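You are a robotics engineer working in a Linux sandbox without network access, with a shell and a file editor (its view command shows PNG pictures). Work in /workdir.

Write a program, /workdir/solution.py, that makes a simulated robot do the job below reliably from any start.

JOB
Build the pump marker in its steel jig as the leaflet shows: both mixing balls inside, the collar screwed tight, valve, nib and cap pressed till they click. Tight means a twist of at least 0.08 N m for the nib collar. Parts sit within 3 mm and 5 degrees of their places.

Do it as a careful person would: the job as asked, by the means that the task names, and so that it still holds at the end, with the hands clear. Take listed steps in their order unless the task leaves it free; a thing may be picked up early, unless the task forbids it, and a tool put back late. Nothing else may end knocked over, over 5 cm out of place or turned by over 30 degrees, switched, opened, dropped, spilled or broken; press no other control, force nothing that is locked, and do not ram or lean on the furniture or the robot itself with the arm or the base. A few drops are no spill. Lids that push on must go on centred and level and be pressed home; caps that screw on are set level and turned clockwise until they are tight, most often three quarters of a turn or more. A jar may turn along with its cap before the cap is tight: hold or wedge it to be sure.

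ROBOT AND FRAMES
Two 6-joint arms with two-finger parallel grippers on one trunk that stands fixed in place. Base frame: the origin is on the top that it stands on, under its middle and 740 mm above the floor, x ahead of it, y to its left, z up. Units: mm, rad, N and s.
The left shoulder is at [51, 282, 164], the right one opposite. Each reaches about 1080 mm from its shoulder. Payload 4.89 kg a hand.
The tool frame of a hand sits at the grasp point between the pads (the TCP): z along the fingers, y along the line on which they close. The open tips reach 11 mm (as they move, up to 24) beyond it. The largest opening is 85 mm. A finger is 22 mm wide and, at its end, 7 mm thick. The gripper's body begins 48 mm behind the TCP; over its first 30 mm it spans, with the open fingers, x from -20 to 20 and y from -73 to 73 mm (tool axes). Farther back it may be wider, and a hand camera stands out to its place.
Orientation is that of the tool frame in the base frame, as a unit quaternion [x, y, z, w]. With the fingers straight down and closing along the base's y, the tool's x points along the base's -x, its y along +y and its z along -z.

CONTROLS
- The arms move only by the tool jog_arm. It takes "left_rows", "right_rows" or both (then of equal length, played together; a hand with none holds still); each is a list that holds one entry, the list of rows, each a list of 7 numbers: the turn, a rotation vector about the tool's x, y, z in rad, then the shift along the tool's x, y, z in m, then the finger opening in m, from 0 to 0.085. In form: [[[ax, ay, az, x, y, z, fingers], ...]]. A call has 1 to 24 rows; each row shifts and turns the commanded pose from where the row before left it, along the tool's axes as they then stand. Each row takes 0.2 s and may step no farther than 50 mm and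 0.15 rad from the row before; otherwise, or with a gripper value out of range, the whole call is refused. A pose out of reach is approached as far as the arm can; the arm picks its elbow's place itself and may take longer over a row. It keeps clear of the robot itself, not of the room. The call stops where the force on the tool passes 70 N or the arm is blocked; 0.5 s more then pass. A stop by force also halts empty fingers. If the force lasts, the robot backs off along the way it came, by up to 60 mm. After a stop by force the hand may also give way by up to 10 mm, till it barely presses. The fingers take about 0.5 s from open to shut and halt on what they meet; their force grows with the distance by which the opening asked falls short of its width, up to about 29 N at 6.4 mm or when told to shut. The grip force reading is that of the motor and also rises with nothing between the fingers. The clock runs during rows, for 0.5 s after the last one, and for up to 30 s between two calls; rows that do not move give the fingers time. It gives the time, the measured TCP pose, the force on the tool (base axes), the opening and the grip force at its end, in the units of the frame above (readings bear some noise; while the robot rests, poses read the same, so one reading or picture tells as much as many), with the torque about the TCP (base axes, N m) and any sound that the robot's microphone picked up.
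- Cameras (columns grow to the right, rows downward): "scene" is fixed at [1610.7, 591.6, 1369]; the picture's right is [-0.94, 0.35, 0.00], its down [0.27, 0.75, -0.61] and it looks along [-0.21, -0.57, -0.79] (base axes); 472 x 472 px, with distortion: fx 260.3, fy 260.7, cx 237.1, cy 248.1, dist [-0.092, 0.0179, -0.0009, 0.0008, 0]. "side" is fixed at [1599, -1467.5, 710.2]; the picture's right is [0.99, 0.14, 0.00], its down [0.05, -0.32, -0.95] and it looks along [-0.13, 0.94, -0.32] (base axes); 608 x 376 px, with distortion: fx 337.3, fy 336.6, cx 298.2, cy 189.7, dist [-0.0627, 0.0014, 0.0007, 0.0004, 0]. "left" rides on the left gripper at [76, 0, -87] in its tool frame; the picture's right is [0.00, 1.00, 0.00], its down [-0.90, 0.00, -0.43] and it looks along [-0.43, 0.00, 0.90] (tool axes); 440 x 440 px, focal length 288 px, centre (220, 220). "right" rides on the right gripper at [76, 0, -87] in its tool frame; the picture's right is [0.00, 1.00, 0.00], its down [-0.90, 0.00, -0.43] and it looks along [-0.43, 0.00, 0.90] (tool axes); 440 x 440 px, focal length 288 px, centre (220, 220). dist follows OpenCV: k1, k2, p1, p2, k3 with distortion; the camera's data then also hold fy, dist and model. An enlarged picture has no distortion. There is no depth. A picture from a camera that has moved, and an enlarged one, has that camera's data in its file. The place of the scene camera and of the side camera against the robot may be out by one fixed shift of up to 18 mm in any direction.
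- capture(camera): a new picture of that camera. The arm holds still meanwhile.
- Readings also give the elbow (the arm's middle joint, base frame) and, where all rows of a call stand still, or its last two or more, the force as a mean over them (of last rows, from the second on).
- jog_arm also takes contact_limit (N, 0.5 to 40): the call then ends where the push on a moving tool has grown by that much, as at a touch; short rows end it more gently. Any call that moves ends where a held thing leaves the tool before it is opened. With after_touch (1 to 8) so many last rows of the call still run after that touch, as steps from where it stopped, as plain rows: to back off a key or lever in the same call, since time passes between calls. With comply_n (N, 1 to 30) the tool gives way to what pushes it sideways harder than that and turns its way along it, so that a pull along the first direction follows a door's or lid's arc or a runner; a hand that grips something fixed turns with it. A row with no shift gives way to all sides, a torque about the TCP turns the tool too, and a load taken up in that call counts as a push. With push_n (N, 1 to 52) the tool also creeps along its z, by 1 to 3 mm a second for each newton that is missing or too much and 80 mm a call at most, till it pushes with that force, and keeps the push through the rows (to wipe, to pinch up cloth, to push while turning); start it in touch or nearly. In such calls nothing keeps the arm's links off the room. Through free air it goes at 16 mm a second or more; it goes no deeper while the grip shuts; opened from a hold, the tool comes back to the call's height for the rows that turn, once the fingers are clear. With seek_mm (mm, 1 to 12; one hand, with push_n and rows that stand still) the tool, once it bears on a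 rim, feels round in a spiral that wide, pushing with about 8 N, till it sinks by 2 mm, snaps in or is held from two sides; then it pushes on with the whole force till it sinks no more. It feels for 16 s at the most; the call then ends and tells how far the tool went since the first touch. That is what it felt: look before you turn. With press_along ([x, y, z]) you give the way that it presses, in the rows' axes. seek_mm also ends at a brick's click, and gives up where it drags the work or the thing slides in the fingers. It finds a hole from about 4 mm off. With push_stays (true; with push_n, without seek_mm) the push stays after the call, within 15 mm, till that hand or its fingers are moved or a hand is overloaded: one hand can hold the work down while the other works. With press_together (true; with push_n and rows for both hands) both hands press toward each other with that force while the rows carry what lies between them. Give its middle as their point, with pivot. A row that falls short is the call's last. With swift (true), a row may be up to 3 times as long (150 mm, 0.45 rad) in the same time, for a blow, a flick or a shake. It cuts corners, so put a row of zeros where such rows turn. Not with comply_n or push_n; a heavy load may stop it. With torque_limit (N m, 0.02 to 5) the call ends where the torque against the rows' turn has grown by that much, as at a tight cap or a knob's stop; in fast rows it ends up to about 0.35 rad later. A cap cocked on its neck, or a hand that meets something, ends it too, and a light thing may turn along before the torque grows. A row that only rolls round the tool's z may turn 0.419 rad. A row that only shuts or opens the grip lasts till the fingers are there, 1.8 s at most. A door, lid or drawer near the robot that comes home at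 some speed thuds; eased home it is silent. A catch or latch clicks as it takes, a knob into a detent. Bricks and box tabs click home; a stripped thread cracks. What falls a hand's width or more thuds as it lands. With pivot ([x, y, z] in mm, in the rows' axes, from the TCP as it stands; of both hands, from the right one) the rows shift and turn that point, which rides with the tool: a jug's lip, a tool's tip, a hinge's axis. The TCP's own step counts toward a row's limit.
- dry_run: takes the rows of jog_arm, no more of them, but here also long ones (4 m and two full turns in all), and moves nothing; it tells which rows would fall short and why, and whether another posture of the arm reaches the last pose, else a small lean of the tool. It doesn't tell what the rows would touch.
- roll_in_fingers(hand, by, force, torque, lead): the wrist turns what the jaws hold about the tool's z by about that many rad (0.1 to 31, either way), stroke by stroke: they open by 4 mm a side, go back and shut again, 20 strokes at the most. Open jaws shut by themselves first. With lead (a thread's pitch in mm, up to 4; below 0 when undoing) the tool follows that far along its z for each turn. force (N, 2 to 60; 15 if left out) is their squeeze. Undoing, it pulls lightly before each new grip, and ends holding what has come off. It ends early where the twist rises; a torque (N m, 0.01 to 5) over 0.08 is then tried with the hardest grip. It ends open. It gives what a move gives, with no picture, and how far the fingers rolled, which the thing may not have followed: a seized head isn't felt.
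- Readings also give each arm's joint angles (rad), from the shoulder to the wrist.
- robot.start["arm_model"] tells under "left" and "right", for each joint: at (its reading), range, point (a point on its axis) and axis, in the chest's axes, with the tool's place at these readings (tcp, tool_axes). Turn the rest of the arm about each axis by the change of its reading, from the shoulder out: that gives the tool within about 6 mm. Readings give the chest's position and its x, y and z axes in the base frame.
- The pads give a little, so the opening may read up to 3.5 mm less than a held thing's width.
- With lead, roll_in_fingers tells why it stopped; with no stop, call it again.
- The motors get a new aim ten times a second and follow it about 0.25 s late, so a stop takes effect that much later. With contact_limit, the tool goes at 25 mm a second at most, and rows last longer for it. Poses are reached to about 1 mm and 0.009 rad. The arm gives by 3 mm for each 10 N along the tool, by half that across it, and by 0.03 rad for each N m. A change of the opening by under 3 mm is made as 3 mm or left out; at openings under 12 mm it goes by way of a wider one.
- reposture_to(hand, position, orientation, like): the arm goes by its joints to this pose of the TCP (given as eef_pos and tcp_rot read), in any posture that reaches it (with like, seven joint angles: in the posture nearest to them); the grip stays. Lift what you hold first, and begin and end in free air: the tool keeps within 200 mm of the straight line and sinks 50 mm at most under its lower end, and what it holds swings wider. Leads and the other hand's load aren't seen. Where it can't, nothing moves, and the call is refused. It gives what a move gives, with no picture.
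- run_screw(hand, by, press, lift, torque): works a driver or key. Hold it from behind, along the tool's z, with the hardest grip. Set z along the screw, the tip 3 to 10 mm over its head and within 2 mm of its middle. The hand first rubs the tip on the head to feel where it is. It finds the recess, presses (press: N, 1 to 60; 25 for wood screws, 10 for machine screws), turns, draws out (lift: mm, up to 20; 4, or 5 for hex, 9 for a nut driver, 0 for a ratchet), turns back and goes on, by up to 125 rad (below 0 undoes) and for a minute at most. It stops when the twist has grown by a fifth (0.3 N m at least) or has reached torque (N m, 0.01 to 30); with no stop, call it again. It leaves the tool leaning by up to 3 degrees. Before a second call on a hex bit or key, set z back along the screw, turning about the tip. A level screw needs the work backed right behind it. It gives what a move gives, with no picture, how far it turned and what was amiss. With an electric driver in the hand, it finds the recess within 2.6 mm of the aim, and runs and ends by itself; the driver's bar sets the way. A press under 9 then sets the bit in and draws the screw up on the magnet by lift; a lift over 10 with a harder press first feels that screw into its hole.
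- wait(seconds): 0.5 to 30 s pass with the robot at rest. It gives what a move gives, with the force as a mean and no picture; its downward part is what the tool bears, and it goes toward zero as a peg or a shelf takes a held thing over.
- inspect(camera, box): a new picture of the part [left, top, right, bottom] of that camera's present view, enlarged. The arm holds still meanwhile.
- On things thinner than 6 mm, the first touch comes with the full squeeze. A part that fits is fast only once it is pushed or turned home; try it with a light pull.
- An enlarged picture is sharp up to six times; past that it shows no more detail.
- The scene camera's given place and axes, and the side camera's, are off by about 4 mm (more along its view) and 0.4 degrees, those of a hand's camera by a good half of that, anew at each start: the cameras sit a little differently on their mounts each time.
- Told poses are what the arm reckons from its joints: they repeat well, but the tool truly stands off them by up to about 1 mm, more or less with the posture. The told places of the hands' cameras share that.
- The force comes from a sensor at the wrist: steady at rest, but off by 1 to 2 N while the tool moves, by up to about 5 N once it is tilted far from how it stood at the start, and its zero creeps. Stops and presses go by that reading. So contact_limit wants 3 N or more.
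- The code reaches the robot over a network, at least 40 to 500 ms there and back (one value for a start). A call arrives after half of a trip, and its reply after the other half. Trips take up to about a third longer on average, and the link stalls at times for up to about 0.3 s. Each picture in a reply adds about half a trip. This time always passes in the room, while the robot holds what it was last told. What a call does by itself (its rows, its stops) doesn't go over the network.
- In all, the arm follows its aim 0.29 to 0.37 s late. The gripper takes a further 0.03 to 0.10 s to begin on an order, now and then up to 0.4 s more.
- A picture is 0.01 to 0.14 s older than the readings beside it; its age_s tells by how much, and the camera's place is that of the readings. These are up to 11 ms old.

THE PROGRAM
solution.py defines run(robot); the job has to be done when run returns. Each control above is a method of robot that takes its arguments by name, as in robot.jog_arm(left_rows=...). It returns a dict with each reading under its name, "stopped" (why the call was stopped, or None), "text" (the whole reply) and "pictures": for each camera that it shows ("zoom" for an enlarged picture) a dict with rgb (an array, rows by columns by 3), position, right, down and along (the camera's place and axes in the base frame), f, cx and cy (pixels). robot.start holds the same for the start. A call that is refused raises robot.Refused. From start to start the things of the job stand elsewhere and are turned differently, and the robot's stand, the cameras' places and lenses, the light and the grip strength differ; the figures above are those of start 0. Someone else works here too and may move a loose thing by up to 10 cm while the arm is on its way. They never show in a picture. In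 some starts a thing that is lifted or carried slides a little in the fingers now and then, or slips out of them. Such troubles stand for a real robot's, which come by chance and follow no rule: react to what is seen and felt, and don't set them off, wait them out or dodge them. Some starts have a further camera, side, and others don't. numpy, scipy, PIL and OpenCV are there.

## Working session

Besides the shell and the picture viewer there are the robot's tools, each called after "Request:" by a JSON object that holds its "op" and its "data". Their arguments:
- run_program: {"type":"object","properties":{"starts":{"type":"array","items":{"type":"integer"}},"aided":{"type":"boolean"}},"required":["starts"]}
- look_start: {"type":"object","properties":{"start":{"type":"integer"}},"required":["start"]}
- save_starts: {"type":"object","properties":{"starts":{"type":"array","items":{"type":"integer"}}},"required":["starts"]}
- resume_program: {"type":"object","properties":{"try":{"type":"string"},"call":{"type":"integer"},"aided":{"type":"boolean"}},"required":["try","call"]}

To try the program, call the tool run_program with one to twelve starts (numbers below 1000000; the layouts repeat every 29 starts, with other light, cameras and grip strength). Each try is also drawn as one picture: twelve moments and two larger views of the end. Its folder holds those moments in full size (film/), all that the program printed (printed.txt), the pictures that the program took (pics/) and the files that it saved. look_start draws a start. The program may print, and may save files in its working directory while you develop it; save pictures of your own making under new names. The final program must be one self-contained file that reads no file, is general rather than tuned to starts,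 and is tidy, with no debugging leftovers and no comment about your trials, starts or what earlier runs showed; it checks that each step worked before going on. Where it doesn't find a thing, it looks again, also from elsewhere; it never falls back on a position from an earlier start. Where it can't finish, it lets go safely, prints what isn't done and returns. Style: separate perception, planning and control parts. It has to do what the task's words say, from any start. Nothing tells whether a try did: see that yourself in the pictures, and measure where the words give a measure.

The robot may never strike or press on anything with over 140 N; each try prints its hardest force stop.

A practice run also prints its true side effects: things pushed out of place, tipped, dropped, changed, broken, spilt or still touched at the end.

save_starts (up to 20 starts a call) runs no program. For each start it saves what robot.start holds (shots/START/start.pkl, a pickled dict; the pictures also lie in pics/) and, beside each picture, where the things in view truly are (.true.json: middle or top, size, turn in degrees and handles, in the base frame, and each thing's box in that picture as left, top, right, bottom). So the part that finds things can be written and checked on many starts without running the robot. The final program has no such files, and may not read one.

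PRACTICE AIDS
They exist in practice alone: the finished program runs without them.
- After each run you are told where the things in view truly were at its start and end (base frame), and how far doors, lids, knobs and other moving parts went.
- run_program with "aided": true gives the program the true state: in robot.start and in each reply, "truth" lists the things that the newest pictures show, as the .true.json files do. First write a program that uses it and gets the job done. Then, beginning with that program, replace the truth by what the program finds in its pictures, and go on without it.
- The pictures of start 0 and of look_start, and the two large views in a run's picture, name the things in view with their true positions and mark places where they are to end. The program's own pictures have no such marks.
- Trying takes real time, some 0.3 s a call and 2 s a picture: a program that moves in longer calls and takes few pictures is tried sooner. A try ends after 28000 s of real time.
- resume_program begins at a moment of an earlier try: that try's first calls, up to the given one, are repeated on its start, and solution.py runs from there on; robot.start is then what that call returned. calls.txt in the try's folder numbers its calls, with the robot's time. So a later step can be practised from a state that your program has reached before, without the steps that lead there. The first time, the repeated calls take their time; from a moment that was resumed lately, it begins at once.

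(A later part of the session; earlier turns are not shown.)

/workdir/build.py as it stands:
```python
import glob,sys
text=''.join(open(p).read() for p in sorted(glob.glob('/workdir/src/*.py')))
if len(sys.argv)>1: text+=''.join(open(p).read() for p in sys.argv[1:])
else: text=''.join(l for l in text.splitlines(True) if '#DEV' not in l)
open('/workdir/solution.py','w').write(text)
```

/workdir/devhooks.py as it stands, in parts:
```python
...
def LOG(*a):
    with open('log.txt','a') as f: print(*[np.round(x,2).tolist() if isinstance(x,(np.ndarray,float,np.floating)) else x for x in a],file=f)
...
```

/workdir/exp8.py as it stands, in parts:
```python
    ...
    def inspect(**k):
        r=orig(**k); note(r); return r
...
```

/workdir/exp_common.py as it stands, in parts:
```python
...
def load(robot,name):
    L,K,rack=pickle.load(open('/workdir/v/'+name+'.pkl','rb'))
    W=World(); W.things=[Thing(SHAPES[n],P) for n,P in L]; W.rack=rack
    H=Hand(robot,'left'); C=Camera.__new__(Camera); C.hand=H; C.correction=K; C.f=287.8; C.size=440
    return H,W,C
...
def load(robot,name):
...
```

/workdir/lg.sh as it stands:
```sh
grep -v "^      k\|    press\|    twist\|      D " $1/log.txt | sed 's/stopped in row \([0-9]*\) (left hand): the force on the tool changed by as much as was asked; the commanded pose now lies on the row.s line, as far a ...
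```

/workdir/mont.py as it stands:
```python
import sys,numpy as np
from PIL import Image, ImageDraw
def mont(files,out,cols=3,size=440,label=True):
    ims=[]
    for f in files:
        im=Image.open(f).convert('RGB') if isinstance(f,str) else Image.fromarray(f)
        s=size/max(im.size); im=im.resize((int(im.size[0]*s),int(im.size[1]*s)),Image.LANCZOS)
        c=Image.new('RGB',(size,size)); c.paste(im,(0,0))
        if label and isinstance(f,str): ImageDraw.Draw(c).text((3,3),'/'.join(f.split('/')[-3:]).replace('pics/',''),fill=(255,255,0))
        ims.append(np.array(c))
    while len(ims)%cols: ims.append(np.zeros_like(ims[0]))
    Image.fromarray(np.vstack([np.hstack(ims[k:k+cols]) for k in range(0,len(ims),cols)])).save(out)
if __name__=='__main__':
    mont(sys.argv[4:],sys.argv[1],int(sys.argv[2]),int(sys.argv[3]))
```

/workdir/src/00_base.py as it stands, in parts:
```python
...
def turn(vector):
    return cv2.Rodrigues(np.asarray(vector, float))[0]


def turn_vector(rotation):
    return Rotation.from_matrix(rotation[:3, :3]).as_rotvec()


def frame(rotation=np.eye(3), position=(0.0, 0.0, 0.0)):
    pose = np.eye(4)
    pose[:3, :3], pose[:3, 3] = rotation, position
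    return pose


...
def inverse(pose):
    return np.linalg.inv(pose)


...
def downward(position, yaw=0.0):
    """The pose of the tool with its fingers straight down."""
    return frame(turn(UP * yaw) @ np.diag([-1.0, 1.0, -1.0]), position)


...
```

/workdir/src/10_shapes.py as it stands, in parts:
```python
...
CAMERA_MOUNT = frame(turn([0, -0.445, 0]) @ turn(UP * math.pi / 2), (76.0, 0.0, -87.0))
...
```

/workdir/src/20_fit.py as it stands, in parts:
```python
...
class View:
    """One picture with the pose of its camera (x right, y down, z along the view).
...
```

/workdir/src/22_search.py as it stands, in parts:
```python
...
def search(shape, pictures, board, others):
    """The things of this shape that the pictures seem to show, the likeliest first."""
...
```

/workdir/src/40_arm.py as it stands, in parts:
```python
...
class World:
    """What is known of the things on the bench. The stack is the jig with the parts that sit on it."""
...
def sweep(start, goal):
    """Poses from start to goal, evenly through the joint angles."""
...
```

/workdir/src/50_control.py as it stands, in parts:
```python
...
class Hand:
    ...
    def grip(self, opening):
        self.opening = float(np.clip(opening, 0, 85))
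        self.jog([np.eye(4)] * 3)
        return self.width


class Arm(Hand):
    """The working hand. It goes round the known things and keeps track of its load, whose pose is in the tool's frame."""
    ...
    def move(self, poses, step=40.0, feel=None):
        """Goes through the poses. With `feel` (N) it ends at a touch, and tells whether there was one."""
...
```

```bash
cd /workdir && bash lg.sh runs/052_start150 190 | sed -n '/STEP collar/,/STEP nib/p' | grep -v "others\|track" | head -64 | cut -c1-190
```

```text
STEP collar screwed tight 309.7 474
 close collar 3 [547.91, 200.73, 23.07] -> [548.08, 200.32, 22.97] [-0.98, 0.1, -0.17] 0.63 0.47
  take collar [549.38, 200.2, 38.58] [0.64, -0.06, -0.77] [-0.77, 0.07, -0.64] 31.7 49.7 False
  watch [0.01, 0.11, 0.51] 0.09 0.39
     fit collar [-0.53, -0.11, -1.43] [-0.2, -0.15, -0.35] off [0.32, -0.16, -0.58] [0.01, 0.12, -0.01] [0.52, 0.4, 0.5, 0.4, 0.59, 0.47, 0.56, 0.48] 169 381
     fit collar [0.92, 0.02, -0.7] [0.01, 0.92, 0.02] off [0.31, -0.14, -0.52] [-0.01, 0.12, 0.01] [0.46, 0.11, 0.5, 0.4, 0.59, 0.47, 0.59, 0.48] 32 381
   line [0.58, 1.26] 155.5 [-0.12, -0.29] [([523.0, -70.0, 178.0], 1, 'est', [523.7, -69.0, 178.0])]
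     fit collar [-0.99, -0.01, -0.82] [-0.27, -0.03, -0.47] off [-0.03, 0.12, -1.01] [0.07, 0.12, 0.14] [0.54, 0.37, 0.43, 0.36, 0.53, 0.45, 0.23, 0.63] 165 271
     fit collar [2.6, -0.03, -2.08] [-0.27, 2.05, -0.49] off [-0.05, 0.11, -1.1] [0.07, 0.12, 0.13] [0.54, 0.37, 0.43, 0.36, 0.53, 0.45, 0.24, 0.64] 165 273
   line [0.57, 1.27] 120.75 [-0.15, -0.29] [([523.0, -69.0, 144.0], 1, 'est', [523.6, -68.9, 143.3])]
     fit collar [-0.9, -0.06, -0.84] [-0.28, 0.03, -0.48] off [-0.0, -0.04, -0.84] [0.06, 0.13, 0.09] [0.53, 0.39, 0.52, 0.37, 0.53, 0.44, 0.24, 0.63] 169 279
     fit collar [3.49, -0.04, -3.04] [-0.26, 1.96, -0.49] off [0.05, 0.09, 0.28] [0.03, 0.12, 0.15] [0.5, 0.19, 0.55, 0.37, 0.54, 0.44, 0.18, 0.68] 78 283
   line [0.56, 1.32] 120.93 [-0.08, -0.24] [([523.0, -69.0, 144.0], 1, 'est', [523.7, -68.8, 143.4])]
     fit collar [-1.03, 0.1, -0.91] [-0.17, -0.14, -0.3] off [0.03, 0.22, -0.72] [0.02, 0.12, 0.11] [0.55, 0.36, 0.54, 0.35, 0.53, 0.44, 0.26, 0.62] 164 270
     fit collar [3.45, 0.15, -2.94] [-0.23, 1.86, -0.43] off [0.12, 0.35, 0.09] [0.0, 0.1, 0.16] [0.48, 0.19, 0.52, 0.35, 0.55, 0.43, 0.32, 0.67] 68 275
   line [1.09, 0.39] 121.03 [-0.15, -0.27] [([524.0, -70.0, 144.0], 1, 'est', [524.2, -69.6, 143.5])]
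     fit collar [-1.05, -0.06, -0.7] [-0.19, 0.02, -0.33] off [-0.2, -0.26, -0.57] [0.05, 0.14, 0.09] [0.51, 0.38, 0.65, 0.39, 0.49, 0.44, 0.0, 0.61] 158 282
     fit collar [4.38, -0.06, -4.07] [-0.21, 2.52, -0.39] off [-0.22, -0.29, -0.76] [0.06, 0.16, 0.07] [0.52, 0.37, 0.65, 0.39, 0.49, 0.44, 0.0, 0.62] 158 281
   line [1.58, 1.99] 120.85 [-0.02, -0.18] [([524.0, -69.0, 144.0], 1, 'est', [524.5, -68.2, 143.3])]
     fit collar [-1.28, -0.02, -0.68] [-0.3, -0.2, -0.53] off [0.16, 0.01, -0.92] [0.07, 0.09, 0.07] [0.53, 0.39, 0.5, 0.37, 0.53, 0.42, 0.23, 0.62] 168 266
     fit collar [3.09, -0.05, -2.41] [-0.3, 2.94, -0.56] off [0.14, -0.0, -1.05] [0.08, 0.1, 0.05] [0.54, 0.39, 0.5, 0.37, 0.53, 0.42, 0.25, 0.63] 171 267
   line [0.49, 1.31] 120.72 [-0.14, -0.25] [([523.0, -69.0, 144.0], 1, 'est', [523.6, -68.9, 143.2])]
    ! touch [] [533.8, -61.4, 124.2] [-1.4, 1.3, 2.4] 31.8
   down True [0.23, -0.83, 105.92] [-1.4, 1.3, 2.4] [([524.0, -70.0, 129.0], 1, 'est', [523.4, -70.7, 128.4])]
   pushed 104.08 [-0.9, 0.8, 1.0]
    ! touch [] [533.5, -61.3, 121.9] [-1.3, 1.8, 0.9] 31.8
   down again 103.64 [-1.3, 1.8, 0.9]
  watch [0.01, -0.01, -0.41] 0.13 0.37
     fit collar [-0.99, -0.01, -0.89] [-0.2, -0.02, -0.35] off [-0.08, 0.17, -0.58] [-0.03, 0.06, -0.11] [0.5, 0.4, 0.46, 0.36, 0.59, 0.47, 0.62, 0.49] 163 381
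     fit collar [4.33, -0.02, -4.07] [-0.21, 2.65, -0.4] off [-0.11, 0.14, -0.78] [-0.03, 0.07, -0.13] [0.51, 0.39, 0.47, 0.36, 0.59, 0.47, 0.63, 0.5] 162 384
   line [1.08, 0.81] 155.08 [-0.38, -0.43] [([523.0, -70.0, 178.0], 1, 'est', [524.0, -69.3, 177.6])]
     fit collar [-0.7, 0.1, -1.28] [-0.22, -0.07, -0.38] off [0.53, 0.6, -0.87] [0.05, 0.06, 0.07] [0.49, 0.37, 0.31, 0.38, 0.29, 0.44, 0.32, 0.6] 141 170
     fit collar [3.85, 0.04, -3.38] [-0.14, 3.29, -0.27] off [-0.03, -0.02, -1.04] [0.05, 0.06, 0.08] [0.53, 0.35, 0.51, 0.38, 0.54, 0.44, 0.11, 0.64] 156 280
   line [0.6, 0.44] 121.07 [-0.24, -0.34] [([523.0, -70.0, 143.0], 1, 'est', [524.1, -69.0, 143.6])]
    ! touch [] [534.6, -59.6, 125.3] [-1.1, 1.4, 2.2] 31.8
   down True [0.78, 0.67, 107.54] [-1.1, 1.4, 2.2] [([524.0, -69.0, 129.0], 1, 'est', [524.4, -68.7, 130.0])]
   pushed 107.68 [-0.8, 1.7, 1.7]
    ! touch [] [533.5, -60.9, 124.6] [-1.0, 1.1, 2.2] 31.8
   down again 106.88 [-1.0, 1.1, 2.2]
  watch [-0.06, -0.03, -0.15] 0.02 0.39
     fit collar [-1.36, -0.07, -0.15] [-0.13, -0.21, -0.23] off [-0.39, -0.77, -0.7] [-0.08, 0.09, -0.08] [0.51, 0.41, 0.48, 0.37, 0.6, 0.48, 0.54, 0.48] 167 361
     fit collar [3.74, -0.08, -3.46] [-0.14, 2.26, -0.26] off [-0.41, -0.79, -0.87] [-0.08, 0.1, -0.1] [0.52, 0.4, 0.49, 0.37, 0.6, 0.48, 0.55, 0.48] 169 364
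   line [1.35, 1.61] 154.17 [0.02, -0.13] [([524.0, -69.0, 177.0], 1, 'est', [524.5, -68.5, 176.7])]
     fit collar [-0.89, 0.07, -1.24] [-0.25, -0.19, -0.43] off [0.27, 0.66, -1.0] [-0.01, 0.14, 0.06] [0.48, 0.4, 0.32, 0.38, 0.36, 0.45, 0.33, 0.58] 151 195
     fit collar [2.81, 0.06, -2.13] [-0.22, 2.51, -0.41] off [-0.19, 0.06, -0.77] [0.01, 0.15, 0.04] [0.5, 0.39, 0.59, 0.38, 0.49, 0.45, 0.01, 0.59] 160 273
   line [0.81, 0.71] 121.08 [0.05, -0.09] [([524.0, -69.0, 144.0], 1, 'est', [524.3, -68.7, 143.6])]
     fit collar [-0.75, -0.14, -1.88] [-0.26, 0.49, -0.44] off [1.04, 0.64, -0.45] [-0.07, 0.07, 0.17] [0.5, 0.42, 0.51, 0.37, 0.25, 0.44, 0.4, 0.51] 171 183
     fit collar [-3.04, -0.1, 2.08] [-0.28, -1.2, -0.43] off [1.07, 0.66, -0.34] [-0.07, 0.07, 0.18] [0.49, 0.42, 0.51, 0.37, 0.25, 0.44, 0.4, 0.51] 169 182
   line [1.08, 0.85] 121.83 [0.55, 0.37] [([524.0, -69.0, 144.0], 1, 'est', [525.8, -67.8, 144.3])]
     fit collar [-0.75, -0.08, -0.8] [-0.1, 0.06, -0.16] off [0.31, 0.64, -0.65] [-0.09, 0.07, 0.16] [0.45, 0.32, 0.3, 0.37, 0.33, 0.43, 0.27, 0.59] 110 172
     fit collar [1.59, -0.02, -1.41] [-0.09, 1.1, -0.15] off [-1.61, -1.26, -0.59] [-0.01, 0.11, 0.07] [0.51, 0.37, 0.78, 0.37, 0.52, 0.45, 0.0, 0.61] 153 278
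   line [2.32, 1.95] 119.38 [-1.01, -0.71] [([524.0, -69.0, 142.0], 1, 'est', [524.8, -68.4, 141.9])]
     fit collar [-1.04, 0.04, -1.09] [-0.22, 0.04, -0.38] off [0.67, 0.56, -0.9] [-0.01, 0.12, 0.1] [0.49, 0.4, 0.34, 0.36, 0.35, 0.45, 0.28, 0.59] 157 192
     fit collar [2.44, 0.07, -1.82] [-0.19, 2.64, -0.36] off [0.19, 0.05, -0.61] [0.02, 0.13, 0.06] [0.5, 0.4, 0.6, 0.37, 0.5, 0.44, 0.01, 0.58] 159 278
   line [0.67, 0.84] 120.9 [-0.02, -0.14] [([523.0, -69.0, 143.0], 1, 'est', [524.2, -68.7, 143.4])]
     fit collar [-0.52, -0.02, -1.68] [-0.14, 0.72, -0.24] off [0.61, 0.52, -0.1] [-0.04, 0.02, 0.13] [0.49, 0.39, 0.41, 0.39, 0.36, 0.44, 0.3, 0.57] 154 208
     fit collar [3.82, 0.1, -3.06] [-0.18, 3.33, -0.34] off [-0.5, -0.52, -0.82] [0.01, 0.08, 0.03] [0.51, 0.39, 0.6, 0.39, 0.51, 0.44, 0.01, 0.62] 163 284
   line [0.17, 0.49] 121.7 [0.56, 0.38] [([523.0, -69.0, 143.0], 1, 'est', [524.6, -68.3, 144.2])]
    ! touch [] [534.3, -60.1, 125.6] [-0.6, 1.2, 2.2] 31.8
   down True [0.21, 0.06, 108.25] [-0.6, 1.2, 2.2] [([524.0, -69.0, 129.0], 1, 'est', [524.4, -68.8, 130.8])]
   pushed 108.14 [-1.0, 1.1, 2.3]
    ! touch [] [534.4, -60.0, 125.4] [-1.0, 1.0, 2.0] 31.8
   down again 108.14 [-1.0, 1.0, 2.0]
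TROUBLE the collar does not go into its place [('jig', [522.0, -71.0, 15.0], 0), ('barrel', [522.0, -71.0, 56.0], 0), ('ball', [523.0, -76.0, 22.0], 113), ('ball', [521.0, -66.0, 16.0], 59),
```

```bash
cd /workdir && cat src/20_fit.py
```

```text
# ======================================================================================================
# Perception
# ======================================================================================================

def hand_hides(pose, opening, eye, points):
    """Which of the points a hand hides from an eye. Its body is rounder than the boxes that hold it."""
    eye = carry(inverse(pose), eye)
    outwards = np.array([[-1.0], [1.0]])
    boxes = np.vstack([finger_boxes(opening) + 0.4 * outwards, np.array(BODY_BOXES + [WRIST_BOX]) - 3.0 * outwards])
    boxes = boxes[box_distance(eye, boxes[:, 0], boxes[:, 1]) > 11]
    rays = carry(inverse(pose), points) - eye + 1e-9
    hidden = np.zeros(len(points), bool)
    for low, high in boxes:
        first, second = (low - eye) / rays, (high - eye) / rays
        enter, leave = np.minimum(first, second).max(axis=1), np.maximum(first, second).min(axis=1)
        hidden |= (enter < leave) & (enter < 1) & (leave > 0)
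    return hidden


def limbs_hide(centres, radii, eye, points):
    """Which of the points an arm, given as balls, hides from an eye."""
    rays, offsets = unit(points - eye), centres - eye
    along = offsets @ rays.T
    beside = (offsets ** 2).sum(axis=1, keepdims=True) - along ** 2
    return ((beside < (radii[:, None] + 10) ** 2) & (along > 0) & (along < np.linalg.norm(points - eye, axis=1))).any(axis=0)


class View:
    """One picture with the pose of its camera (x right, y down, z along the view).

    `hands` are the pose and the opening of each hand that may be in the picture, `limbs` the other arm, if that may.
    """

    def __init__(self, picture, correction=np.eye(4), hands=(), limbs=None):
        self.hands, self.limbs = hands, limbs
        self.rgb = np.ascontiguousarray(picture["rgb"][..., :3])
        axes = np.column_stack([picture["right"], picture["down"], picture["along"]])
        self.told = frame(Rotation.from_matrix(axes).as_matrix(), picture["position"])
        self.pose = self.told @ correction
        self.f = float(picture["f"])
        self.centre = np.array([picture["cx"], picture["cy"]], float) - 0.5
        self.size = np.array(self.rgb.shape[1::-1])
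        self._tensors = {}

    @property
    def eye(self):
        return self.pose[:3, 3]

    def pixels(self, local):
        return self.centre + self.f * local[..., :2] / np.maximum(local[..., 2:], 1e-3)

    def project(self, points):
        return self.pixels(carry(inverse(self.pose), points))

    def inside(self, pixels, margin=0):
        return np.all((pixels >= margin) & (pixels <= self.size - 1 - margin), axis=-1)

    def shows(self, point):
        return bool(self.inside(self.project(point), 8) and not self.behind_hands(point[None])[0])

    def reduced(self, factor):
        """The same view with pixels about `factor` times as large."""
        small = copy.copy(self)
        small.size = np.round(self.size / factor).astype(int)
        small.rgb = cv2.resize(self.rgb.astype(np.float32), tuple(map(int, small.size)), interpolation=cv2.INTER_AREA)
        small.f = self.f * small.size[0] / self.size[0]
        small.centre = (self.centre + 0.5) * small.size / self.size - 0.5
        return small

    def on_level(self, pixels, z):
        """Where the rays of these pixels meet the level plane at height z."""
        pixels = np.asarray(pixels, float)
        rays = np.concatenate([(pixels - self.centre) / self.f, np.ones_like(pixels[..., :1])], axis=-1)
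        rays = rays @ self.pose[:3, :3].T
        return self.eye + rays * (z - self.eye[2]) / np.minimum(rays[..., 2:], -1e-3)

    def behind_hands(self, points):
        """Which points (base frame) a hand hides."""
        hidden = limbs_hide(*self.limbs, self.eye, points) if self.limbs else np.zeros(len(points), bool)
        for pose, opening in self.hands:
            hidden |= hand_hides(pose, opening, self.eye, points)
        return hidden

    def tensor(self, blur):
        """Colour gradient tensor (xx, xy, yy) per pixel, in units of the picture's own grain."""
        if blur not in self._tensors:
            smooth = cv2.GaussianBlur(np.log(self.rgb.astype(np.float32) + 25), (0, 0), blur)
            gx, gy = cv2.Sobel(smooth, cv2.CV_32F, 1, 0) / 8, cv2.Sobel(smooth, cv2.CV_32F, 0, 1) / 8
            tensor = np.dstack([(gx * gx).sum(axis=2), (gx * gy).sum(axis=2), (gy * gy).sum(axis=2)])
            grain = float(np.median(tensor[..., 0] + tensor[..., 2]))
            self._tensors[blur] = tensor / (6 * grain + (0.02 / blur) ** 2)
        return self._tensors[blur]

    def edges_across(self, pixels, normals, reach, blur):
        """Edges along each normal: their offsets in pixels and their strengths (0 to 1, 0 where there is none)."""
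        step = max(1.0, 0.8 * blur)
        offsets = np.arange(-math.ceil(reach / step) - 1, math.ceil(reach / step) + 2) * step
        grid = (pixels[:, None] + normals[:, None] * offsets[None, :, None]).astype(np.float32)
        tensor = cv2.remap(self.tensor(blur), grid[..., 0], grid[..., 1], cv2.INTER_LINEAR)
        nx, ny = normals[:, :1], normals[:, 1:]
        across = np.maximum(tensor[..., 0] * nx * nx + 2 * tensor[..., 1] * nx * ny + tensor[..., 2] * ny * ny, 0)
        along = np.maximum(tensor[..., 0] + tensor[..., 2] - across, 0)
        slope = np.sqrt(across)
        before, here, after = slope[:, :-2], slope[:, 1:-1], slope[:, 2:]
        peak = (here > before) & (here >= after)
        fraction = np.where(peak, 0.5 * (after - before) / np.maximum(2 * here - before - after, 1e-9), 0)
        square = across[:, 1:-1]
        return offsets[1:-1] + fraction * step, peak * square / (square + 1 + 8 * along[:, 1:-1])


@dataclass
class Sight:
    """A shape as one view shows it, behind the hands and the other things that may cover it."""
    view: View
    shape: Shape
    others: tuple = ()
    seen: float = 0.0       # the length of the edges that were in sight when last asked

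    STEPS = np.cumsum(np.minimum(0.8 * 1.15 ** np.arange(45), 4.0))

    def hidden(self, points):
        """Which points (base frame) the camera can't see."""
        covered = self.view.behind_hands(points)
        rays = unit(self.view.eye - points)
        for thing in self.others:
            offsets = thing.position - points
            near = np.linalg.norm(np.cross(offsets, rays), axis=1) < thing.shape.reach
            if near.any():
                marched = points[near, None] + rays[near, None] * self.STEPS[:, None]
                covered[near] |= thing.distance(marched).min(axis=1) < -0.3
        return covered

    def outline(self, local_pose, gap):
        """The shape's edge points in sight, with their pixels and normals in the picture."""
        eye = inverse(local_pose)[:3, 3]
        points, tangents = self.shape.edges(eye, gap)
        local = carry(local_pose, points)
        pixels = self.view.pixels(local)
        run = self.view.pixels(carry(local_pose, points + 0.01 * tangents)) - pixels
        keep = self.view.inside(pixels, 3) & (np.linalg.norm(run, axis=1) > 0.003 * self.view.f / local[:, 2])
        keep &= ~self.hidden(carry(self.view.pose, local))
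        self.seen = gap * keep.sum()
        return points[keep], pixels[keep], unit(run[keep][:, ::-1] * [1, -1])


def fit_edges(sights, place, spread, widths, start=None, samples=60, worth=math.inf):
    """Fits numbers x so that the shapes' edges lie on the pictures' edges.

    place(x) gives each sight's shape in its camera's frame, `spread` is how far each number is expected to
    lie from zero, and `widths` are the search widths in mm, coarse to fine. The points of one sight err together,
    so they count as `worth` points at most. Returns x and, for each sight, the share of its edge points that
    found an edge.
    """
    spread = np.asarray(spread, float)
    x = np.zeros(len(spread)) if start is None else np.array(start, float)
    deltas = np.diag(np.minimum(spread, 1.0) * 1e-3)
    shares = [0.0] * len(sights)
    for width in widths:
        poses, moved = place(x), [place(x + delta) for delta in deltas]
        blocks = []
        for i, sight in enumerate(sights):
            scale = sight.view.f / max(poses[i][2, 3], 30.0)
            points, pixels, normals = sight.outline(poses[i], 2 * math.pi * sight.shape.reach / samples)
            if len(points) < 4:
                shares[i] = 0.0
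                continue
            sigma = max(width * scale, 0.8)
            blur = 1.0 if sigma < 6 else 2.0
            offsets, strengths = sight.view.edges_across(pixels, normals, 3 * sigma, blur)
            slopes = np.column_stack([((sight.view.pixels(carry(other[i], points)) - pixels) * normals).sum(axis=1)
                                      for other in moved]) / np.diag(deltas)
            blocks.append((i, offsets / sigma, strengths, slopes / sigma))
        step = np.zeros(len(x))
        for _ in range(5):
            matrix, pull = np.diag(1 / spread ** 2), -(x + step) / spread ** 2
            for i, offsets, strengths, slopes in blocks:
                misses = offsets - (slopes @ step)[:, None]
                votes = strengths * np.exp(-0.5 * misses ** 2)
                total = votes.sum(axis=1)
                weight = min(1.0, worth / len(total)) / (total + 0.15)
                matrix = matrix + slopes.T @ (slopes * (total * weight)[:, None])
                pull = pull + slopes.T @ ((votes * misses).sum(axis=1) * weight)
                shares[i] = float(votes.max(axis=1).mean())
            step += np.linalg.solve(matrix, pull)
        x = x + step
    return x, shares
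```

```bash
cd /workdir && cat dev.py | head -30; ls runs/052_start150/*measure*.jpg | tr '\n' ' ' | sed 's/runs.052_start150.//g' | cut -c1-900; cat > t19.py <<'E'
exec(open('dev.py').read())
import glob
for f in sorted(glob.glob('runs/052_start150/k*measure*.jpg'))[:26]:
    views,things=pickle.load(open(f.split('_measure')[0]+'.pkl','rb'))
    hand=views[0][1]@inverse(CAMERA_MOUNT); n,p=things[0]
    print(f[-22:-4],'hand',hand[:3,3].round(2),hand[:3,2].round(2),'held',(inverse(hand)@p)[:3,3].round(2),'part',p[:3,3].round(2),'jig',things[1][1][:2,3].round(2))
E
python3 t19.py
```

```text
import glob,pickle,json,sys,time,os
for _f in sorted(glob.glob('/workdir/src/*.py')): exec(compile(open(_f).read(),_f,'exec'))
from mont import mont
np.set_printoptions(suppress=True,precision=3,linewidth=200)
exec(open('/workdir/devlib.py').read())
k005_measure_barrel.jpg k006_measure_barrel.jpg k007_measure_barrel.jpg k012_measure_ball.jpg k013_measure_ball.jpg k014_measure_ball.jpg k015_measure_ball.jpg k016_measure_ball.jpg k017_measure_ball.jpg k023_measure_ball.jpg k024_measure_ball.jpg k025_measure_ball.jpg k026_measure_ball.jpg k027_measure_ball.jpg k034_measure_valve.jpg k035_measure_valve.jpg k036_measure_valve.jpg k037_measure_valve.jpg k038_measure_valve.jpg k039_measure_valve.jpg k040_measure_valve.jpg k045_measure_collar.jpg k046_measure_collar.jpg k047_measure_collar.jpg k048_measure_collar.jpg k049_measure_collar.jpg k050_measure_collar.jpg k051_measure_collar.jpg k052_measure_collar.jpg k053_measure_collar.jpg k054_measure_collar.jpg k055_measure_collar.jpg k056_measure_collar.jpg k057_measure_collar.jpg k058_measure_collar.jpg k064_measure_collar.jpg k065_measure_collar.jpg k066_measure_collar.jpg k067_measure_coll
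005_measure_barrel hand [534.66 -52.82 120.22] [-0.53 -0.81 -0.26] held [ 4.58  0.12 19.83] part [523.47 -69.8  119.46] jig [522.73 -70.02]
006_measure_barrel hand [534.4  -52.51  85.38] [-0.53 -0.81 -0.26] held [ 4.6   0.18 19.81] part [523.17 -69.45  84.63] jig [522.86 -70.09]
007_measure_barrel hand [523.97 -69.94 164.51] [ 0.    0.01 -1.  ] held [  0.21  -0.97 108.95] part [523.35 -69.93  55.56] jig [523.04 -70.36]
/k012_measure_ball hand [523.36 -71.07 171.18] [-0. -0. -1.] held [ 1.4   0.03 21.37] part [523.81 -69.83 149.81] jig [523.04 -70.1 ]
/k013_measure_ball hand [524.04 -70.9  138.59] [-0. -0. -1.] held [ 1.6  -0.08 21.15] part [524.44 -69.44 117.43] jig [522.93 -70.06]
/k014_measure_ball hand [524.11 -70.95 137.74] [ 0.    0.01 -1.  ] held [ 1.51 -0.03 21.26] part [524.6  -69.33 116.49] jig [523.19 -70.05]
/k015_measure_ball hand [524.   -71.06 137.76] [ 0.    0.01 -1.  ] held [ 1.56 -0.02 21.18] part [524.52 -69.39 116.59] jig [523.14 -70.11]
/k016_measure_ball hand [524.   -71.06 137.76] [ 0.    0.01 -1.  ] held [ 1.55 -0.   21.2 ] part [524.53 -69.41 116.57] jig [523.14 -70.1 ]
/k017_measure_ball hand [523.11 -71.46 138.56] [ 0.    0.01 -1.  ] held [ 1.55  0.03 21.2 ] part [523.68 -69.83 117.37] jig [523.13 -70.1 ]
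/k023_measure_ball hand [524.23 -69.58 170.26] [-0.  0. -1.] held [ 0.23  0.01 21.04] part [524.3  -69.27 149.23] jig [523.   -70.04]
/k024_measure_ball hand [524.22 -70.1  136.96] [-0.  0. -1.] held [ 0.44 -0.08 19.6 ] part [524.27 -69.56 117.36] jig [523.13 -70.04]
/k025_measure_ball hand [524.01 -69.91 136.17] [-0.  0. -1.] held [ 0.47  0.   19.54] part [524.14 -69.37 116.62] jig [523.16 -70.18]
/k026_measure_ball hand [524.01 -69.91 136.17] [-0.  0. -1.] held [ 0.45 -0.03 19.58] part [524.11 -69.38 116.59] jig [522.96 -69.94]
/k027_measure_ball hand [523.32 -70.31 135.05] [ 0.01  0.01 -1.  ] held [ 0.72 -0.08 19.19] part [523.62 -69.42 115.86] jig [522.96 -69.97]
k034_measure_valve hand [522.93 -70.   186.7 ] [ 0.  0. -1.] held [ 0.92  0.09 29.87] part [523.35 -69.13 156.83] jig [523.16 -69.84]
k035_measure_valve hand [523.1  -70.   151.99] [ 0.01  0.01 -1.  ] held [ 0.86  0.11 29.88] part [523.73 -69.05 122.11] jig [523.29 -69.78]
k036_measure_valve hand [523.75 -70.91 152.22] [ 0.    0.01 -1.  ] held [ 0.83  0.09 29.9 ] part [524.21 -69.74 122.33] jig [523.09 -69.86]
k037_measure_valve hand [523.73 -70.92 152.14] [ 0.    0.01 -1.  ] held [ 0.84  0.1  29.87] part [524.2  -69.74 122.28] jig [523.15 -69.76]
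k038_measure_valve hand [523.11 -70.35 151.97] [ 0.    0.01 -1.  ] held [ 0.87  0.1  29.84] part [523.57 -69.16 122.14] jig [523.19 -69.81]
k039_measure_valve hand [523.74 -71.02 152.14] [ 0.    0.01 -1.  ] held [ 0.82  0.08 29.9 ] part [524.19 -69.87 122.25] jig [523.05 -70.2 ]
k040_measure_valve hand [523.81 -69.87 183.71] [-0.  0. -1.] held [ 0.53 -0.61 71.34] part [522.96 -69.76 112.37] jig [523.17 -69.9 ]
045_measure_collar hand [534.14 -59.72 173.91] [-0.65 -0.57 -0.5 ] held [10.57 -0.32 10.  ] part [523.9  -69.22 178.  ] jig [522.84 -69.97]
046_measure_collar hand [534.12 -59.58 139.18] [-0.65 -0.57 -0.5 ] held [10.58 -0.25 10.03] part [523.81 -69.04 143.25] jig [523.16 -70.13]
047_measure_collar hand [534.11 -59.56 139.28] [-0.65 -0.57 -0.5 ] held [10.63 -0.25  9.96] part [523.82 -69.   143.43] jig [523.13 -70.01]
048_measure_collar hand [534.67 -60.27 139.47] [-0.65 -0.57 -0.5 ] held [10.57 -0.3  10.03] part [524.38 -69.77 143.53] jig [523.13 -70.05]
049_measure_collar hand [534.93 -58.96 138.98] [-0.65 -0.57 -0.5 ] held [10.78 -0.23  9.78] part [524.69 -68.34 143.35] jig [523.16 -69.83]
```

```bash
cd /workdir && cat > t19.py <<'E'
exec(open('dev.py').read())
for s in list(range(0,12))+[116,121,130]:
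    st=pickle.load(open('shots/%d/start.pkl'%s,'rb')) if os.path.exists('shots/%d/start.pkl'%s) else None
    if st is None: continue
    o=[]
    for side in ('left','right'):
        pose=frame(Rotation.from_quat(st[side+'_tcp_rot']).as_matrix(),st[side+'_eef_pos'])
        d=inverse(CAMERA_MOUNT)@inverse(pose)@View(st['pictures'][side]).told
        h=inverse(pose)@View(st['pictures'][side]).told@inverse(CAMERA_MOUNT)
        o+=[d[:3,3].round(2),(turn_vector(d)*1000).round(1),h[:3,3].round(2)]
    print(s,*o,st['pictures']['left']['f'], st['left_tcp_rot'])
E
python3 t19.py
```

```text
0 [ 0.2  -0.63 -0.24] [-0.4  0.2  1. ] [0.64 0.19 0.02] [ 0.   -0.12  0.94] [0.7 0.6 0.6] [-0.24  0.05  0.95] 287.8 [0.0, 1.0, 0.0, -0.001]
1 [-0.27 -0.    0.  ] [-0.1  2.3 -0.3] [-0.01 -0.01 -0.01] [ 0.   -0.43  1.13] [-0.6  0.9 -0.6] [-0.15  0.12  1.16] 287.8 [0.0, 1.0, -0.001, 0.0]
2 [ 0.1  -0.54 -0.03] [ 0.9  0.4 -0.1] [0.57 0.15 0.26] [ 0.4  -0.29  1.3 ] [1.2 0.6 0.3] [-0.19  0.46  1.39] 287.8 [0.0, 1.0, 0.0, 0.0]
3 [ 0.05 -0.58 -0.  ] [-1.4 -0.   1.1] [0.41 0.02 0.14] [ 0.1  -0.74  1.31] [-1.5 -0.9  0.7] [-0.03 -0.02  1.39] 287.8 [-0.001, 1.0, 0.0, 0.001]
4 [-0.4   0.82  0.61] [ 1.5 -1.1  0.7] [-0.87 -0.54  0.32] [ 0.07 -0.07  1.46] [ 2.  -1.9  1.6] [-0.39 -0.19  1.5 ] 287.8 [0.0, 1.0, 0.0, 0.0]
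5 [ 0.17 -0.27  0.03] [-0.1  2.5  1.8] [0.21 0.39 0.14] [ 0.2  -0.51  1.31] [-1.5  2.   1.5] [-0.23  0.37  1.29] 287.8 [0.001, 1.0, -0.001, 0.001]
6 [0.35 0.9  0.43] [-1.3 -0.9  1.1] [-1.11  0.22 -0.1 ] [ 0.12 -0.37  1.71] [-1.9 -0.6  1.1] [-0.57  0.02  1.55] 287.8 [-0.001, 1.0, 0.0, 0.0]
7 [-0.4  -0.36 -0.01] [ 2.7 -0.3 -0.7] [ 0.56 -0.41  0.35] [ 0.07 -0.87  1.36] [ 1.7 -1.5 -1.1] [ 0.35 -0.06  1.73] 287.8 [0.0, 1.0, 0.0, 0.001]
8 [0.6  0.54 0.26] [0.3 1.6 0.2] [-0.57  0.77  0.02] [ 0.2  -0.15  1.48] [-0.2  1.3  0.2] [-0.52  0.34  1.39] 287.8 [0.0, 1.0, 0.0, 0.0]
9 [ 0.9  -0.04  0.48] [1.4 0.  0.2] [-0.05  0.9   0.56] [ 0.12 -0.16  1.26] [ 1.6  1.6 -0.4] [-0.26  0.31  1.32] 287.8 [0.0, 1.0, 0.0, 0.001]
10 [0.8  0.41 0.31] [-0.3 -1.  -1.6] [-0.52  0.74  0.08] [ 0.05 -0.28  1.53] [-1.2  0.2 -1.8] [-0.5   0.12  1.41] 287.8 [0.0, 1.0, 0.0, 0.0]
11 [0.5  0.55 0.48] [ 0.7  0.8 -1.3] [-0.64  0.63  0.25] [ 0.   -0.46  1.66] [ 0.6  1.3 -0.4] [-0.25  0.16  1.75] 287.8 [0.0, 1.0, 0.0, 0.0]
```

```bash
cd /workdir && cat > exp13.py <<'E'


def run(robot):
    world=World(); arm=Arm(robot,world)
    def T(pic):
        h=View(pic).told@inverse(CAMERA_MOUNT); d=inverse(arm.pose)@h
        LOG(arm.pose[:3,3].round(),arm.pose[:3,2],'tool',d[:3,3],turn_vector(d)*1000,'base',h[:3,3]-arm.pose[:3,3])
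    T(robot.start['pictures']['left'])
    LOG(list(robot.capture(camera='left').keys()))
    for p,yaw,sl in [((500,100,300),0,0),((500,100,300),-1.5,0),((500,100,300),1.5,0),((530,-60,250),-2.4,1.05),((450,100,280),0,1.0),((600,-50,280),0,0)]:
        arm.move(sweep(arm.aim,downward(p,yaw)@frame(turn([0,sl,0]))) or [])
        T(robot.inspect(camera='left',box=[100,100,200,200])['pictures']['zoom'])
        arm.grip(85)
        T(robot.inspect(camera='left',box=[100,100,200,200])['pictures']['zoom'])
E
python3 build.py devhooks.py exp13.py
```

```text
(no output)
```

Request:
{"op": "run_program", "data": {"starts": [150], "aided": true}}

```text
start 150: the program crashed; ended at 22 s after 16 calls; force stops 0; side effects: none; picture: runs/058_start150/film.png
truly, at the start (base frame, mm): steel marker jig middle [522.0, -71.0, 15.0], turned -168.0 degrees; marker barrel middle [395.0, -12.0, 14.0], turned 164.0 degrees; mixing ball middle [473.0, 167.0, 14.0], turned -17.0 degrees; mixing ball middle [527.0, 152.0, 14.0], turned 75.0 degrees; pump valve middle [403.0, 122.0, 11.0], turned -80.0 degrees; nib collar middle [547.0, 200.0, 23.0], turned -114.0 degrees; felt nib middle [412.0, 249.0, 8.0], turned -30.0 degrees; pump marker cap middle [461.0, 241.0, 22.0], turned 95.0 degrees; marker parts board middle [490.0, 135.0, 8.0], turned 90.0 degrees; pump marker leaflet middle [261.0, -40.0, 133.0], turned 89.0 degrees
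truly, at the end (base frame, mm): steel marker jig middle [522.0, -71.0, 15.0], turned -168.0 degrees; marker barrel middle [395.0, -12.0, 14.0], turned 164.0 degrees; mixing ball middle [473.0, 167.0, 14.0], turned -17.0 degrees; mixing ball middle [527.0, 152.0, 14.0], turned 75.0 degrees; pump valve middle [403.0, 122.0, 11.0], turned -80.0 degrees; nib collar middle [547.0, 200.0, 23.0], turned -114.0 degrees; felt nib middle [412.0, 249.0, 8.0], turned -30.0 degrees; pump marker cap middle [461.0, 241.0, 22.0], turned 95.0 degrees; marker parts board middle [490.0, 135.0, 8.0], turned 90.0 degrees; pump marker leaflet middle [261.0, -40.0, 133.0], turned 89.0 degrees
Traceback (most recent call last):
  File "solution.py", line 2407, in run
    arm.move(sweep(arm.aim,downward(p,yaw)@frame(turn([0,sl,0]))) or [])
    ~~~~~~~~^^^^^^^^^^^^^^^^^^^^^^^^^^^^^^^^^^^^^^^^^^^^^^^^^^^^^^^^^^^^
  File "solution.py", line 1720, in move
    raise Trouble(f"the arm stopped: {stopped}")
<run_path>.Trouble: the arm stopped: it fell short of its goal
```

```bash
cd /workdir && cat runs/058*/log.txt | cut -c1-250
```

```text
[469.0, 307.0, 275.0] [0.0, -0.0, -1.0] tool [-1.09, 0.66, -0.07] [-3.18, -2.23, 0.58] base [1.09, 0.66, 0.07]
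['stopped', 'text', 'taken', 'truth', 'pictures']
[500.0, 100.0, 300.0] [0.0, 0.0, -1.0] tool [-1.2, 0.9, 0.01] [-1.61, -1.16, 0.13] base [1.2, 0.9, -0.01]
[500.0, 100.0, 300.0] [0.0, -0.0, -1.0] tool [-1.04, 0.59, 0.08] [-3.15, -1.61, 0.2] base [1.04, 0.58, -0.08]
[500.0, 100.0, 300.0] [-0.0, -0.0, -1.0] tool [0.48, 0.84, 0.43] [-1.11, 1.76, -0.81] base [0.81, 0.53, -0.43]
[500.0, 100.0, 300.0] [-0.0, -0.0, -1.0] tool [0.48, 0.77, 0.32] [-1.27, 1.69, 0.6] base [0.73, 0.54, -0.32]
[500.0, 100.0, 300.0] [-0.0, 0.0, -1.0] tool [-1.21, -1.1, -0.1] [1.68, -1.31, 0.9] base [1.18, 1.13, 0.1]
[500.0, 100.0, 300.0] [0.0, 0.0, -1.0] tool [-1.2, -0.99, -0.11] [0.34, -2.7, 1.94] base [1.07, 1.12, 0.11]
    lag 50.78 0.97 [-0.1, 0.1, -0.8]
```

```bash
cd /workdir && cat > exp13.py <<'E'


def run(robot):
    world=World(); arm=Arm(robot,world)
    def T(pic):
        h=View(pic).told@inverse(CAMERA_MOUNT); return h[:3,3]-arm.pose[:3,3]
    LOG(T(robot.start['pictures']['left']))
    for p,yaw,sl in [((500,100,330),0,0),((500,100,330),-1.5,0),((500,100,330),1.2,0),((530,-60,330),-1,0.9),((530,100,330),-1.57,-0.9),((450,100,330),0,0.8),((600,-80,330),0,0),((400,250,330),0,0)]:
        r=sweep(arm.aim,downward(p,yaw)@frame(turn([0,sl,0])))
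        if not r: continue
        arm.move(r)
        a=T(robot.inspect(camera='left',box=[100,100,200,200])['pictures']['zoom'])
        arm.grip(85)
        b=T(robot.inspect(camera='left',box=[100,100,200,200])['pictures']['zoom'])
        LOG(p,yaw,sl,a,b)
E
python3 build.py devhooks.py exp13.py
```

```text
(no output)
```

Request:
{"op": "run_program", "data": {"starts": [150,153], "aided": true}}

```text
start 150: the program crashed; ended at 36 s after 24 calls; force stops 1, the hardest at 107 N; side effects: none; picture: runs/059_start150/film.png
truly, at the start (base frame, mm): steel marker jig middle [522.0, -71.0, 15.0], turned -168.0 degrees; marker barrel middle [395.0, -12.0, 14.0], turned 164.0 degrees; mixing ball middle [473.0, 167.0, 14.0], turned -17.0 degrees; mixing ball middle [527.0, 152.0, 14.0], turned 75.0 degrees; pump valve middle [403.0, 122.0, 11.0], turned -80.0 degrees; nib collar middle [547.0, 200.0, 23.0], turned -114.0 degrees; felt nib middle [412.0, 249.0, 8.0], turned -30.0 degrees; pump marker cap middle [461.0, 241.0, 22.0], turned 95.0 degrees; marker parts board middle [490.0, 135.0, 8.0], turned 90.0 degrees; pump marker leaflet middle [261.0, -40.0, 133.0], turned 89.0 degrees
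truly, at the end (base frame, mm): steel marker jig middle [522.0, -71.0, 15.0], turned -168.0 degrees; marker barrel middle [395.0, -12.0, 14.0], turned 164.0 degrees; mixing ball middle [473.0, 167.0, 14.0], turned -17.0 degrees; mixing ball middle [527.0, 152.0, 14.0], turned 75.0 degrees; pump valve middle [403.0, 122.0, 11.0], turned -80.0 degrees; nib collar middle [547.0, 200.0, 23.0], turned -114.0 degrees; felt nib middle [412.0, 249.0, 8.0], turned -30.0 degrees; pump marker cap middle [461.0, 241.0, 22.0], turned 95.0 degrees; marker parts board middle [490.0, 135.0, 8.0], turned 90.0 degrees; pump marker leaflet middle [261.0, -40.0, 133.0], turned 89.0 degrees
Traceback (most recent call last):
  File "solution.py", line 2407, in run
    arm.move(r)
    ~~~~~~~~^^^
  File "solution.py", line 1720, in move
    raise Trouble(f"the arm stopped: {stopped}")
<run_path>.Trouble: the arm stopped: stopped in row 7 (right hand): the force on the tool passed its limit at 107 N (the readings are from after the stop) (hand on the other arm); the commanded pose is now the measured one

start 153: the program crashed; ended at 42 s after 24 calls; force stops 0; side effects: none; picture: runs/059_start153/film.png
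truly, at the start (base frame, mm): steel marker jig middle [489.0, -88.0, 15.0], turned 68.0 degrees; marker barrel middle [332.0, 323.0, 14.0], turned 7.0 degrees; mixing ball middle [461.0, 103.0, 14.0], turned -107.0 degrees; mixing ball middle [437.0, 185.0, 14.0], turned 64.0 degrees; pump valve middle [533.0, 393.0, 11.0], turned -36.0 degrees; nib collar middle [392.0, 50.0, 23.0], turned 28.0 degrees; felt nib middle [352.0, 176.0, 11.0], turned 163.0 degrees; pump marker cap middle [410.0, 115.0, 24.0], turned 127.0 degrees; marker parts board middle [440.0, 135.0, 8.0], turned 90.0 degrees; pump marker leaflet middle [206.0, -43.0, 133.0], turned 86.0 degrees
truly, at the end (base frame, mm): steel marker jig middle [489.0, -88.0, 15.0], turned 68.0 degrees; marker barrel middle [332.0, 323.0, 14.0], turned 7.0 degrees; mixing ball middle [461.0, 103.0, 14.0], turned -107.0 degrees; mixing ball middle [437.0, 185.0, 14.0], turned 64.0 degrees; pump valve middle [533.0, 393.0, 11.0], turned -36.0 degrees; nib collar middle [392.0, 50.0, 23.0], turned 28.0 degrees; felt nib middle [352.0, 176.0, 11.0], turned 163.0 degrees; pump marker cap middle [410.0, 115.0, 24.0], turned 127.0 degrees; marker parts board middle [440.0, 135.0, 8.0], turned 90.0 degrees; pump marker leaflet middle [206.0, -43.0, 133.0], turned 86.0 degrees
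Traceback (most recent call last):
  File "solution.py", line 2407, in run
    arm.move(r)
    ~~~~~~~~^^^
  File "solution.py", line 1720, in move
    raise Trouble(f"the arm stopped: {stopped}")
<run_path>.Trouble: the arm stopped: it fell short of its goal
```

```bash
cd /workdir && cat runs/059*/log.txt | cut -c1-250; python3 - <<'E'
exec(open('dev.py').read())
import re
for d in sorted(glob.glob('runs/052_*')):
    L=open(d+'/log.txt').read()
    c=re.search(r' calib \d \[[^]]*\] \[[^]]*\] (\[[^]]*\])',L).group(1)
    print(d,c)
E
```

```text
[1.09, 0.66, 0.07]
(500, 100, 330) 0 0 [1.33, 0.87, -0.08] [0.79, 0.45, -0.14]
(500, 100, 330) -1.5 0 [0.42, 0.31, -0.33] [0.45, 0.32, -0.43]
(500, 100, 330) 1.2 0 [0.63, 0.93, -0.16] [0.62, 0.9, -0.26]
(530, 100, 330) -1.57 -0.9 [0.46, 0.49, -0.24] [0.45, 0.39, -0.25]
(450, 100, 330) 0 0.8 [1.08, 0.4, -0.34] [1.03, 0.54, -0.34]
    ! stopped in row 7 (right hand): the force on the tool passed its limit at 107 N (the readings are from after the stop) (hand on the other arm); the commanded pose is now the measured one [] [582.6, -32.2, 315.9] [-4.6, 29.7, -7.6] 83.3
[0.82, -0.22, -0.45]
(500, 100, 330) 0 0 [0.91, -0.36, -0.45] [0.83, -0.19, -0.54]
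(500, 100, 330) -1.5 0 [0.48, -0.58, -0.15] [0.52, -0.58, -0.15]
(500, 100, 330) 1.2 0 [0.55, -0.09, -0.36] [0.58, -0.1, -0.36]
(530, 100, 330) -1.57 -0.9 [0.31, -0.7, 0.22] [0.34, -0.5, 0.29]
(450, 100, 330) 0 0.8 [0.52, -0.36, -0.02] [0.62, -0.34, -0.22]
    lag 14.62 0.04 [-10.4, 38.5, 7.6]
runs/052_start145 [482.11, -121.2, 15.0]
runs/052_start146 [445.65, 64.78, 15.0]
runs/052_start147 [396.09, -117.08, 15.0]
runs/052_start148 [477.37, 3.58, 15.0]
runs/052_start149 [423.36, -55.49, 15.0]
runs/052_start150 [522.73, -70.02, 15.0]
runs/052_start153 [489.47, -88.02, 15.0]
runs/052_start155 [506.58, -55.71, 15.0]
runs/052_start160 [476.18, -107.04, 15.0]
runs/052_start167 [475.85, 27.35, 15.0]
runs/052_start169 [442.78, 1.05, 15.0]
runs/052_start173 [384.07, -81.33, 15.0]
```

```bash
cd /workdir && cat > t19.py <<'E'
import glob,re
import numpy as np
TOP={'barrel':30,'ball':105,'valve':105,'collar':115.2,'nib':136.5,'cap':152.8}
n=0
for d in sorted(glob.glob('runs/03[6-8]_*')+glob.glob('runs/047_*')+glob.glob('runs/05[02]_*')):
    L=open(d+'/log.txt').read().splitlines(); take=None; out=[]
    for l in L:
        if l.startswith('  take'): take=l
        if 'left the tool' in l: out.append('DROP '+take.split()[1]); take=None
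        if l.startswith('   line') and take:
            name=take.split()[1]; v=re.findall(r'-?\d+\.\d+',l)
            x,y,z,a,b=map(float,v[:5]); dz=z-TOP[name]-40; n+=1
            if abs(dz)>2.5 or np.hypot(x,y)>3.5 or (name!='ball' and np.hypot(a,b)>2.5): out.append('%s xy%.1f dz%.1f tilt%.1f'%(name,np.hypot(x,y),dz,np.hypot(a,b)))
            take=None
    if out: print(d[5:],out)
print(n)
E
python3 t19.py
```

```text
036_start0 ['DROP barrel', 'DROP collar', 'collar xy4.6 dz3.6 tilt10.2']
036_start1 ['DROP barrel', 'barrel xy3.7 dz-2.2 tilt3.9', 'cap xy1.1 dz0.6 tilt2.6']
037_start10 ['collar xy1.6 dz-1.6 tilt3.5', 'cap xy1.3 dz-3.1 tilt0.6']
037_start15 ['nib xy1.4 dz-1.8 tilt2.7']
037_start6 ['cap xy4.4 dz1.3 tilt0.7']
037_start7 ['collar xy2.0 dz-2.6 tilt0.4', 'nib xy2.7 dz-1.6 tilt3.4', 'nib xy3.1 dz1.7 tilt4.8']
038_start20 ['DROP collar']
038_start22 ['nib xy2.2 dz-1.5 tilt5.5']
038_start25 ['valve xy1.0 dz-3.0 tilt0.4']
038_start26 ['DROP collar', 'DROP collar']
038_start27 ['DROP collar', 'DROP collar']
047_start16 ['DROP collar', 'DROP collar', 'DROP collar']
047_start23 ['cap xy3.8 dz0.3 tilt2.3']
047_start25 ['cap xy3.3 dz-0.3 tilt5.3']
050_start7 ['valve xy6.6 dz0.6 tilt0.4', 'DROP nib']
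052_start147 ['DROP valve']
052_start148 ['valve xy1.0 dz-4.2 tilt0.3']
052_start150 ['DROP cap']Traceback (most recent call last):
  File "/workdir/t19.py", line 9, in <module>
    if 'left the tool' in l: out.append('DROP '+take.split()[1]); take=None
                                                ^^^^^^^^^^
AttributeError: 'NoneType' object has no attribute 'split'
```

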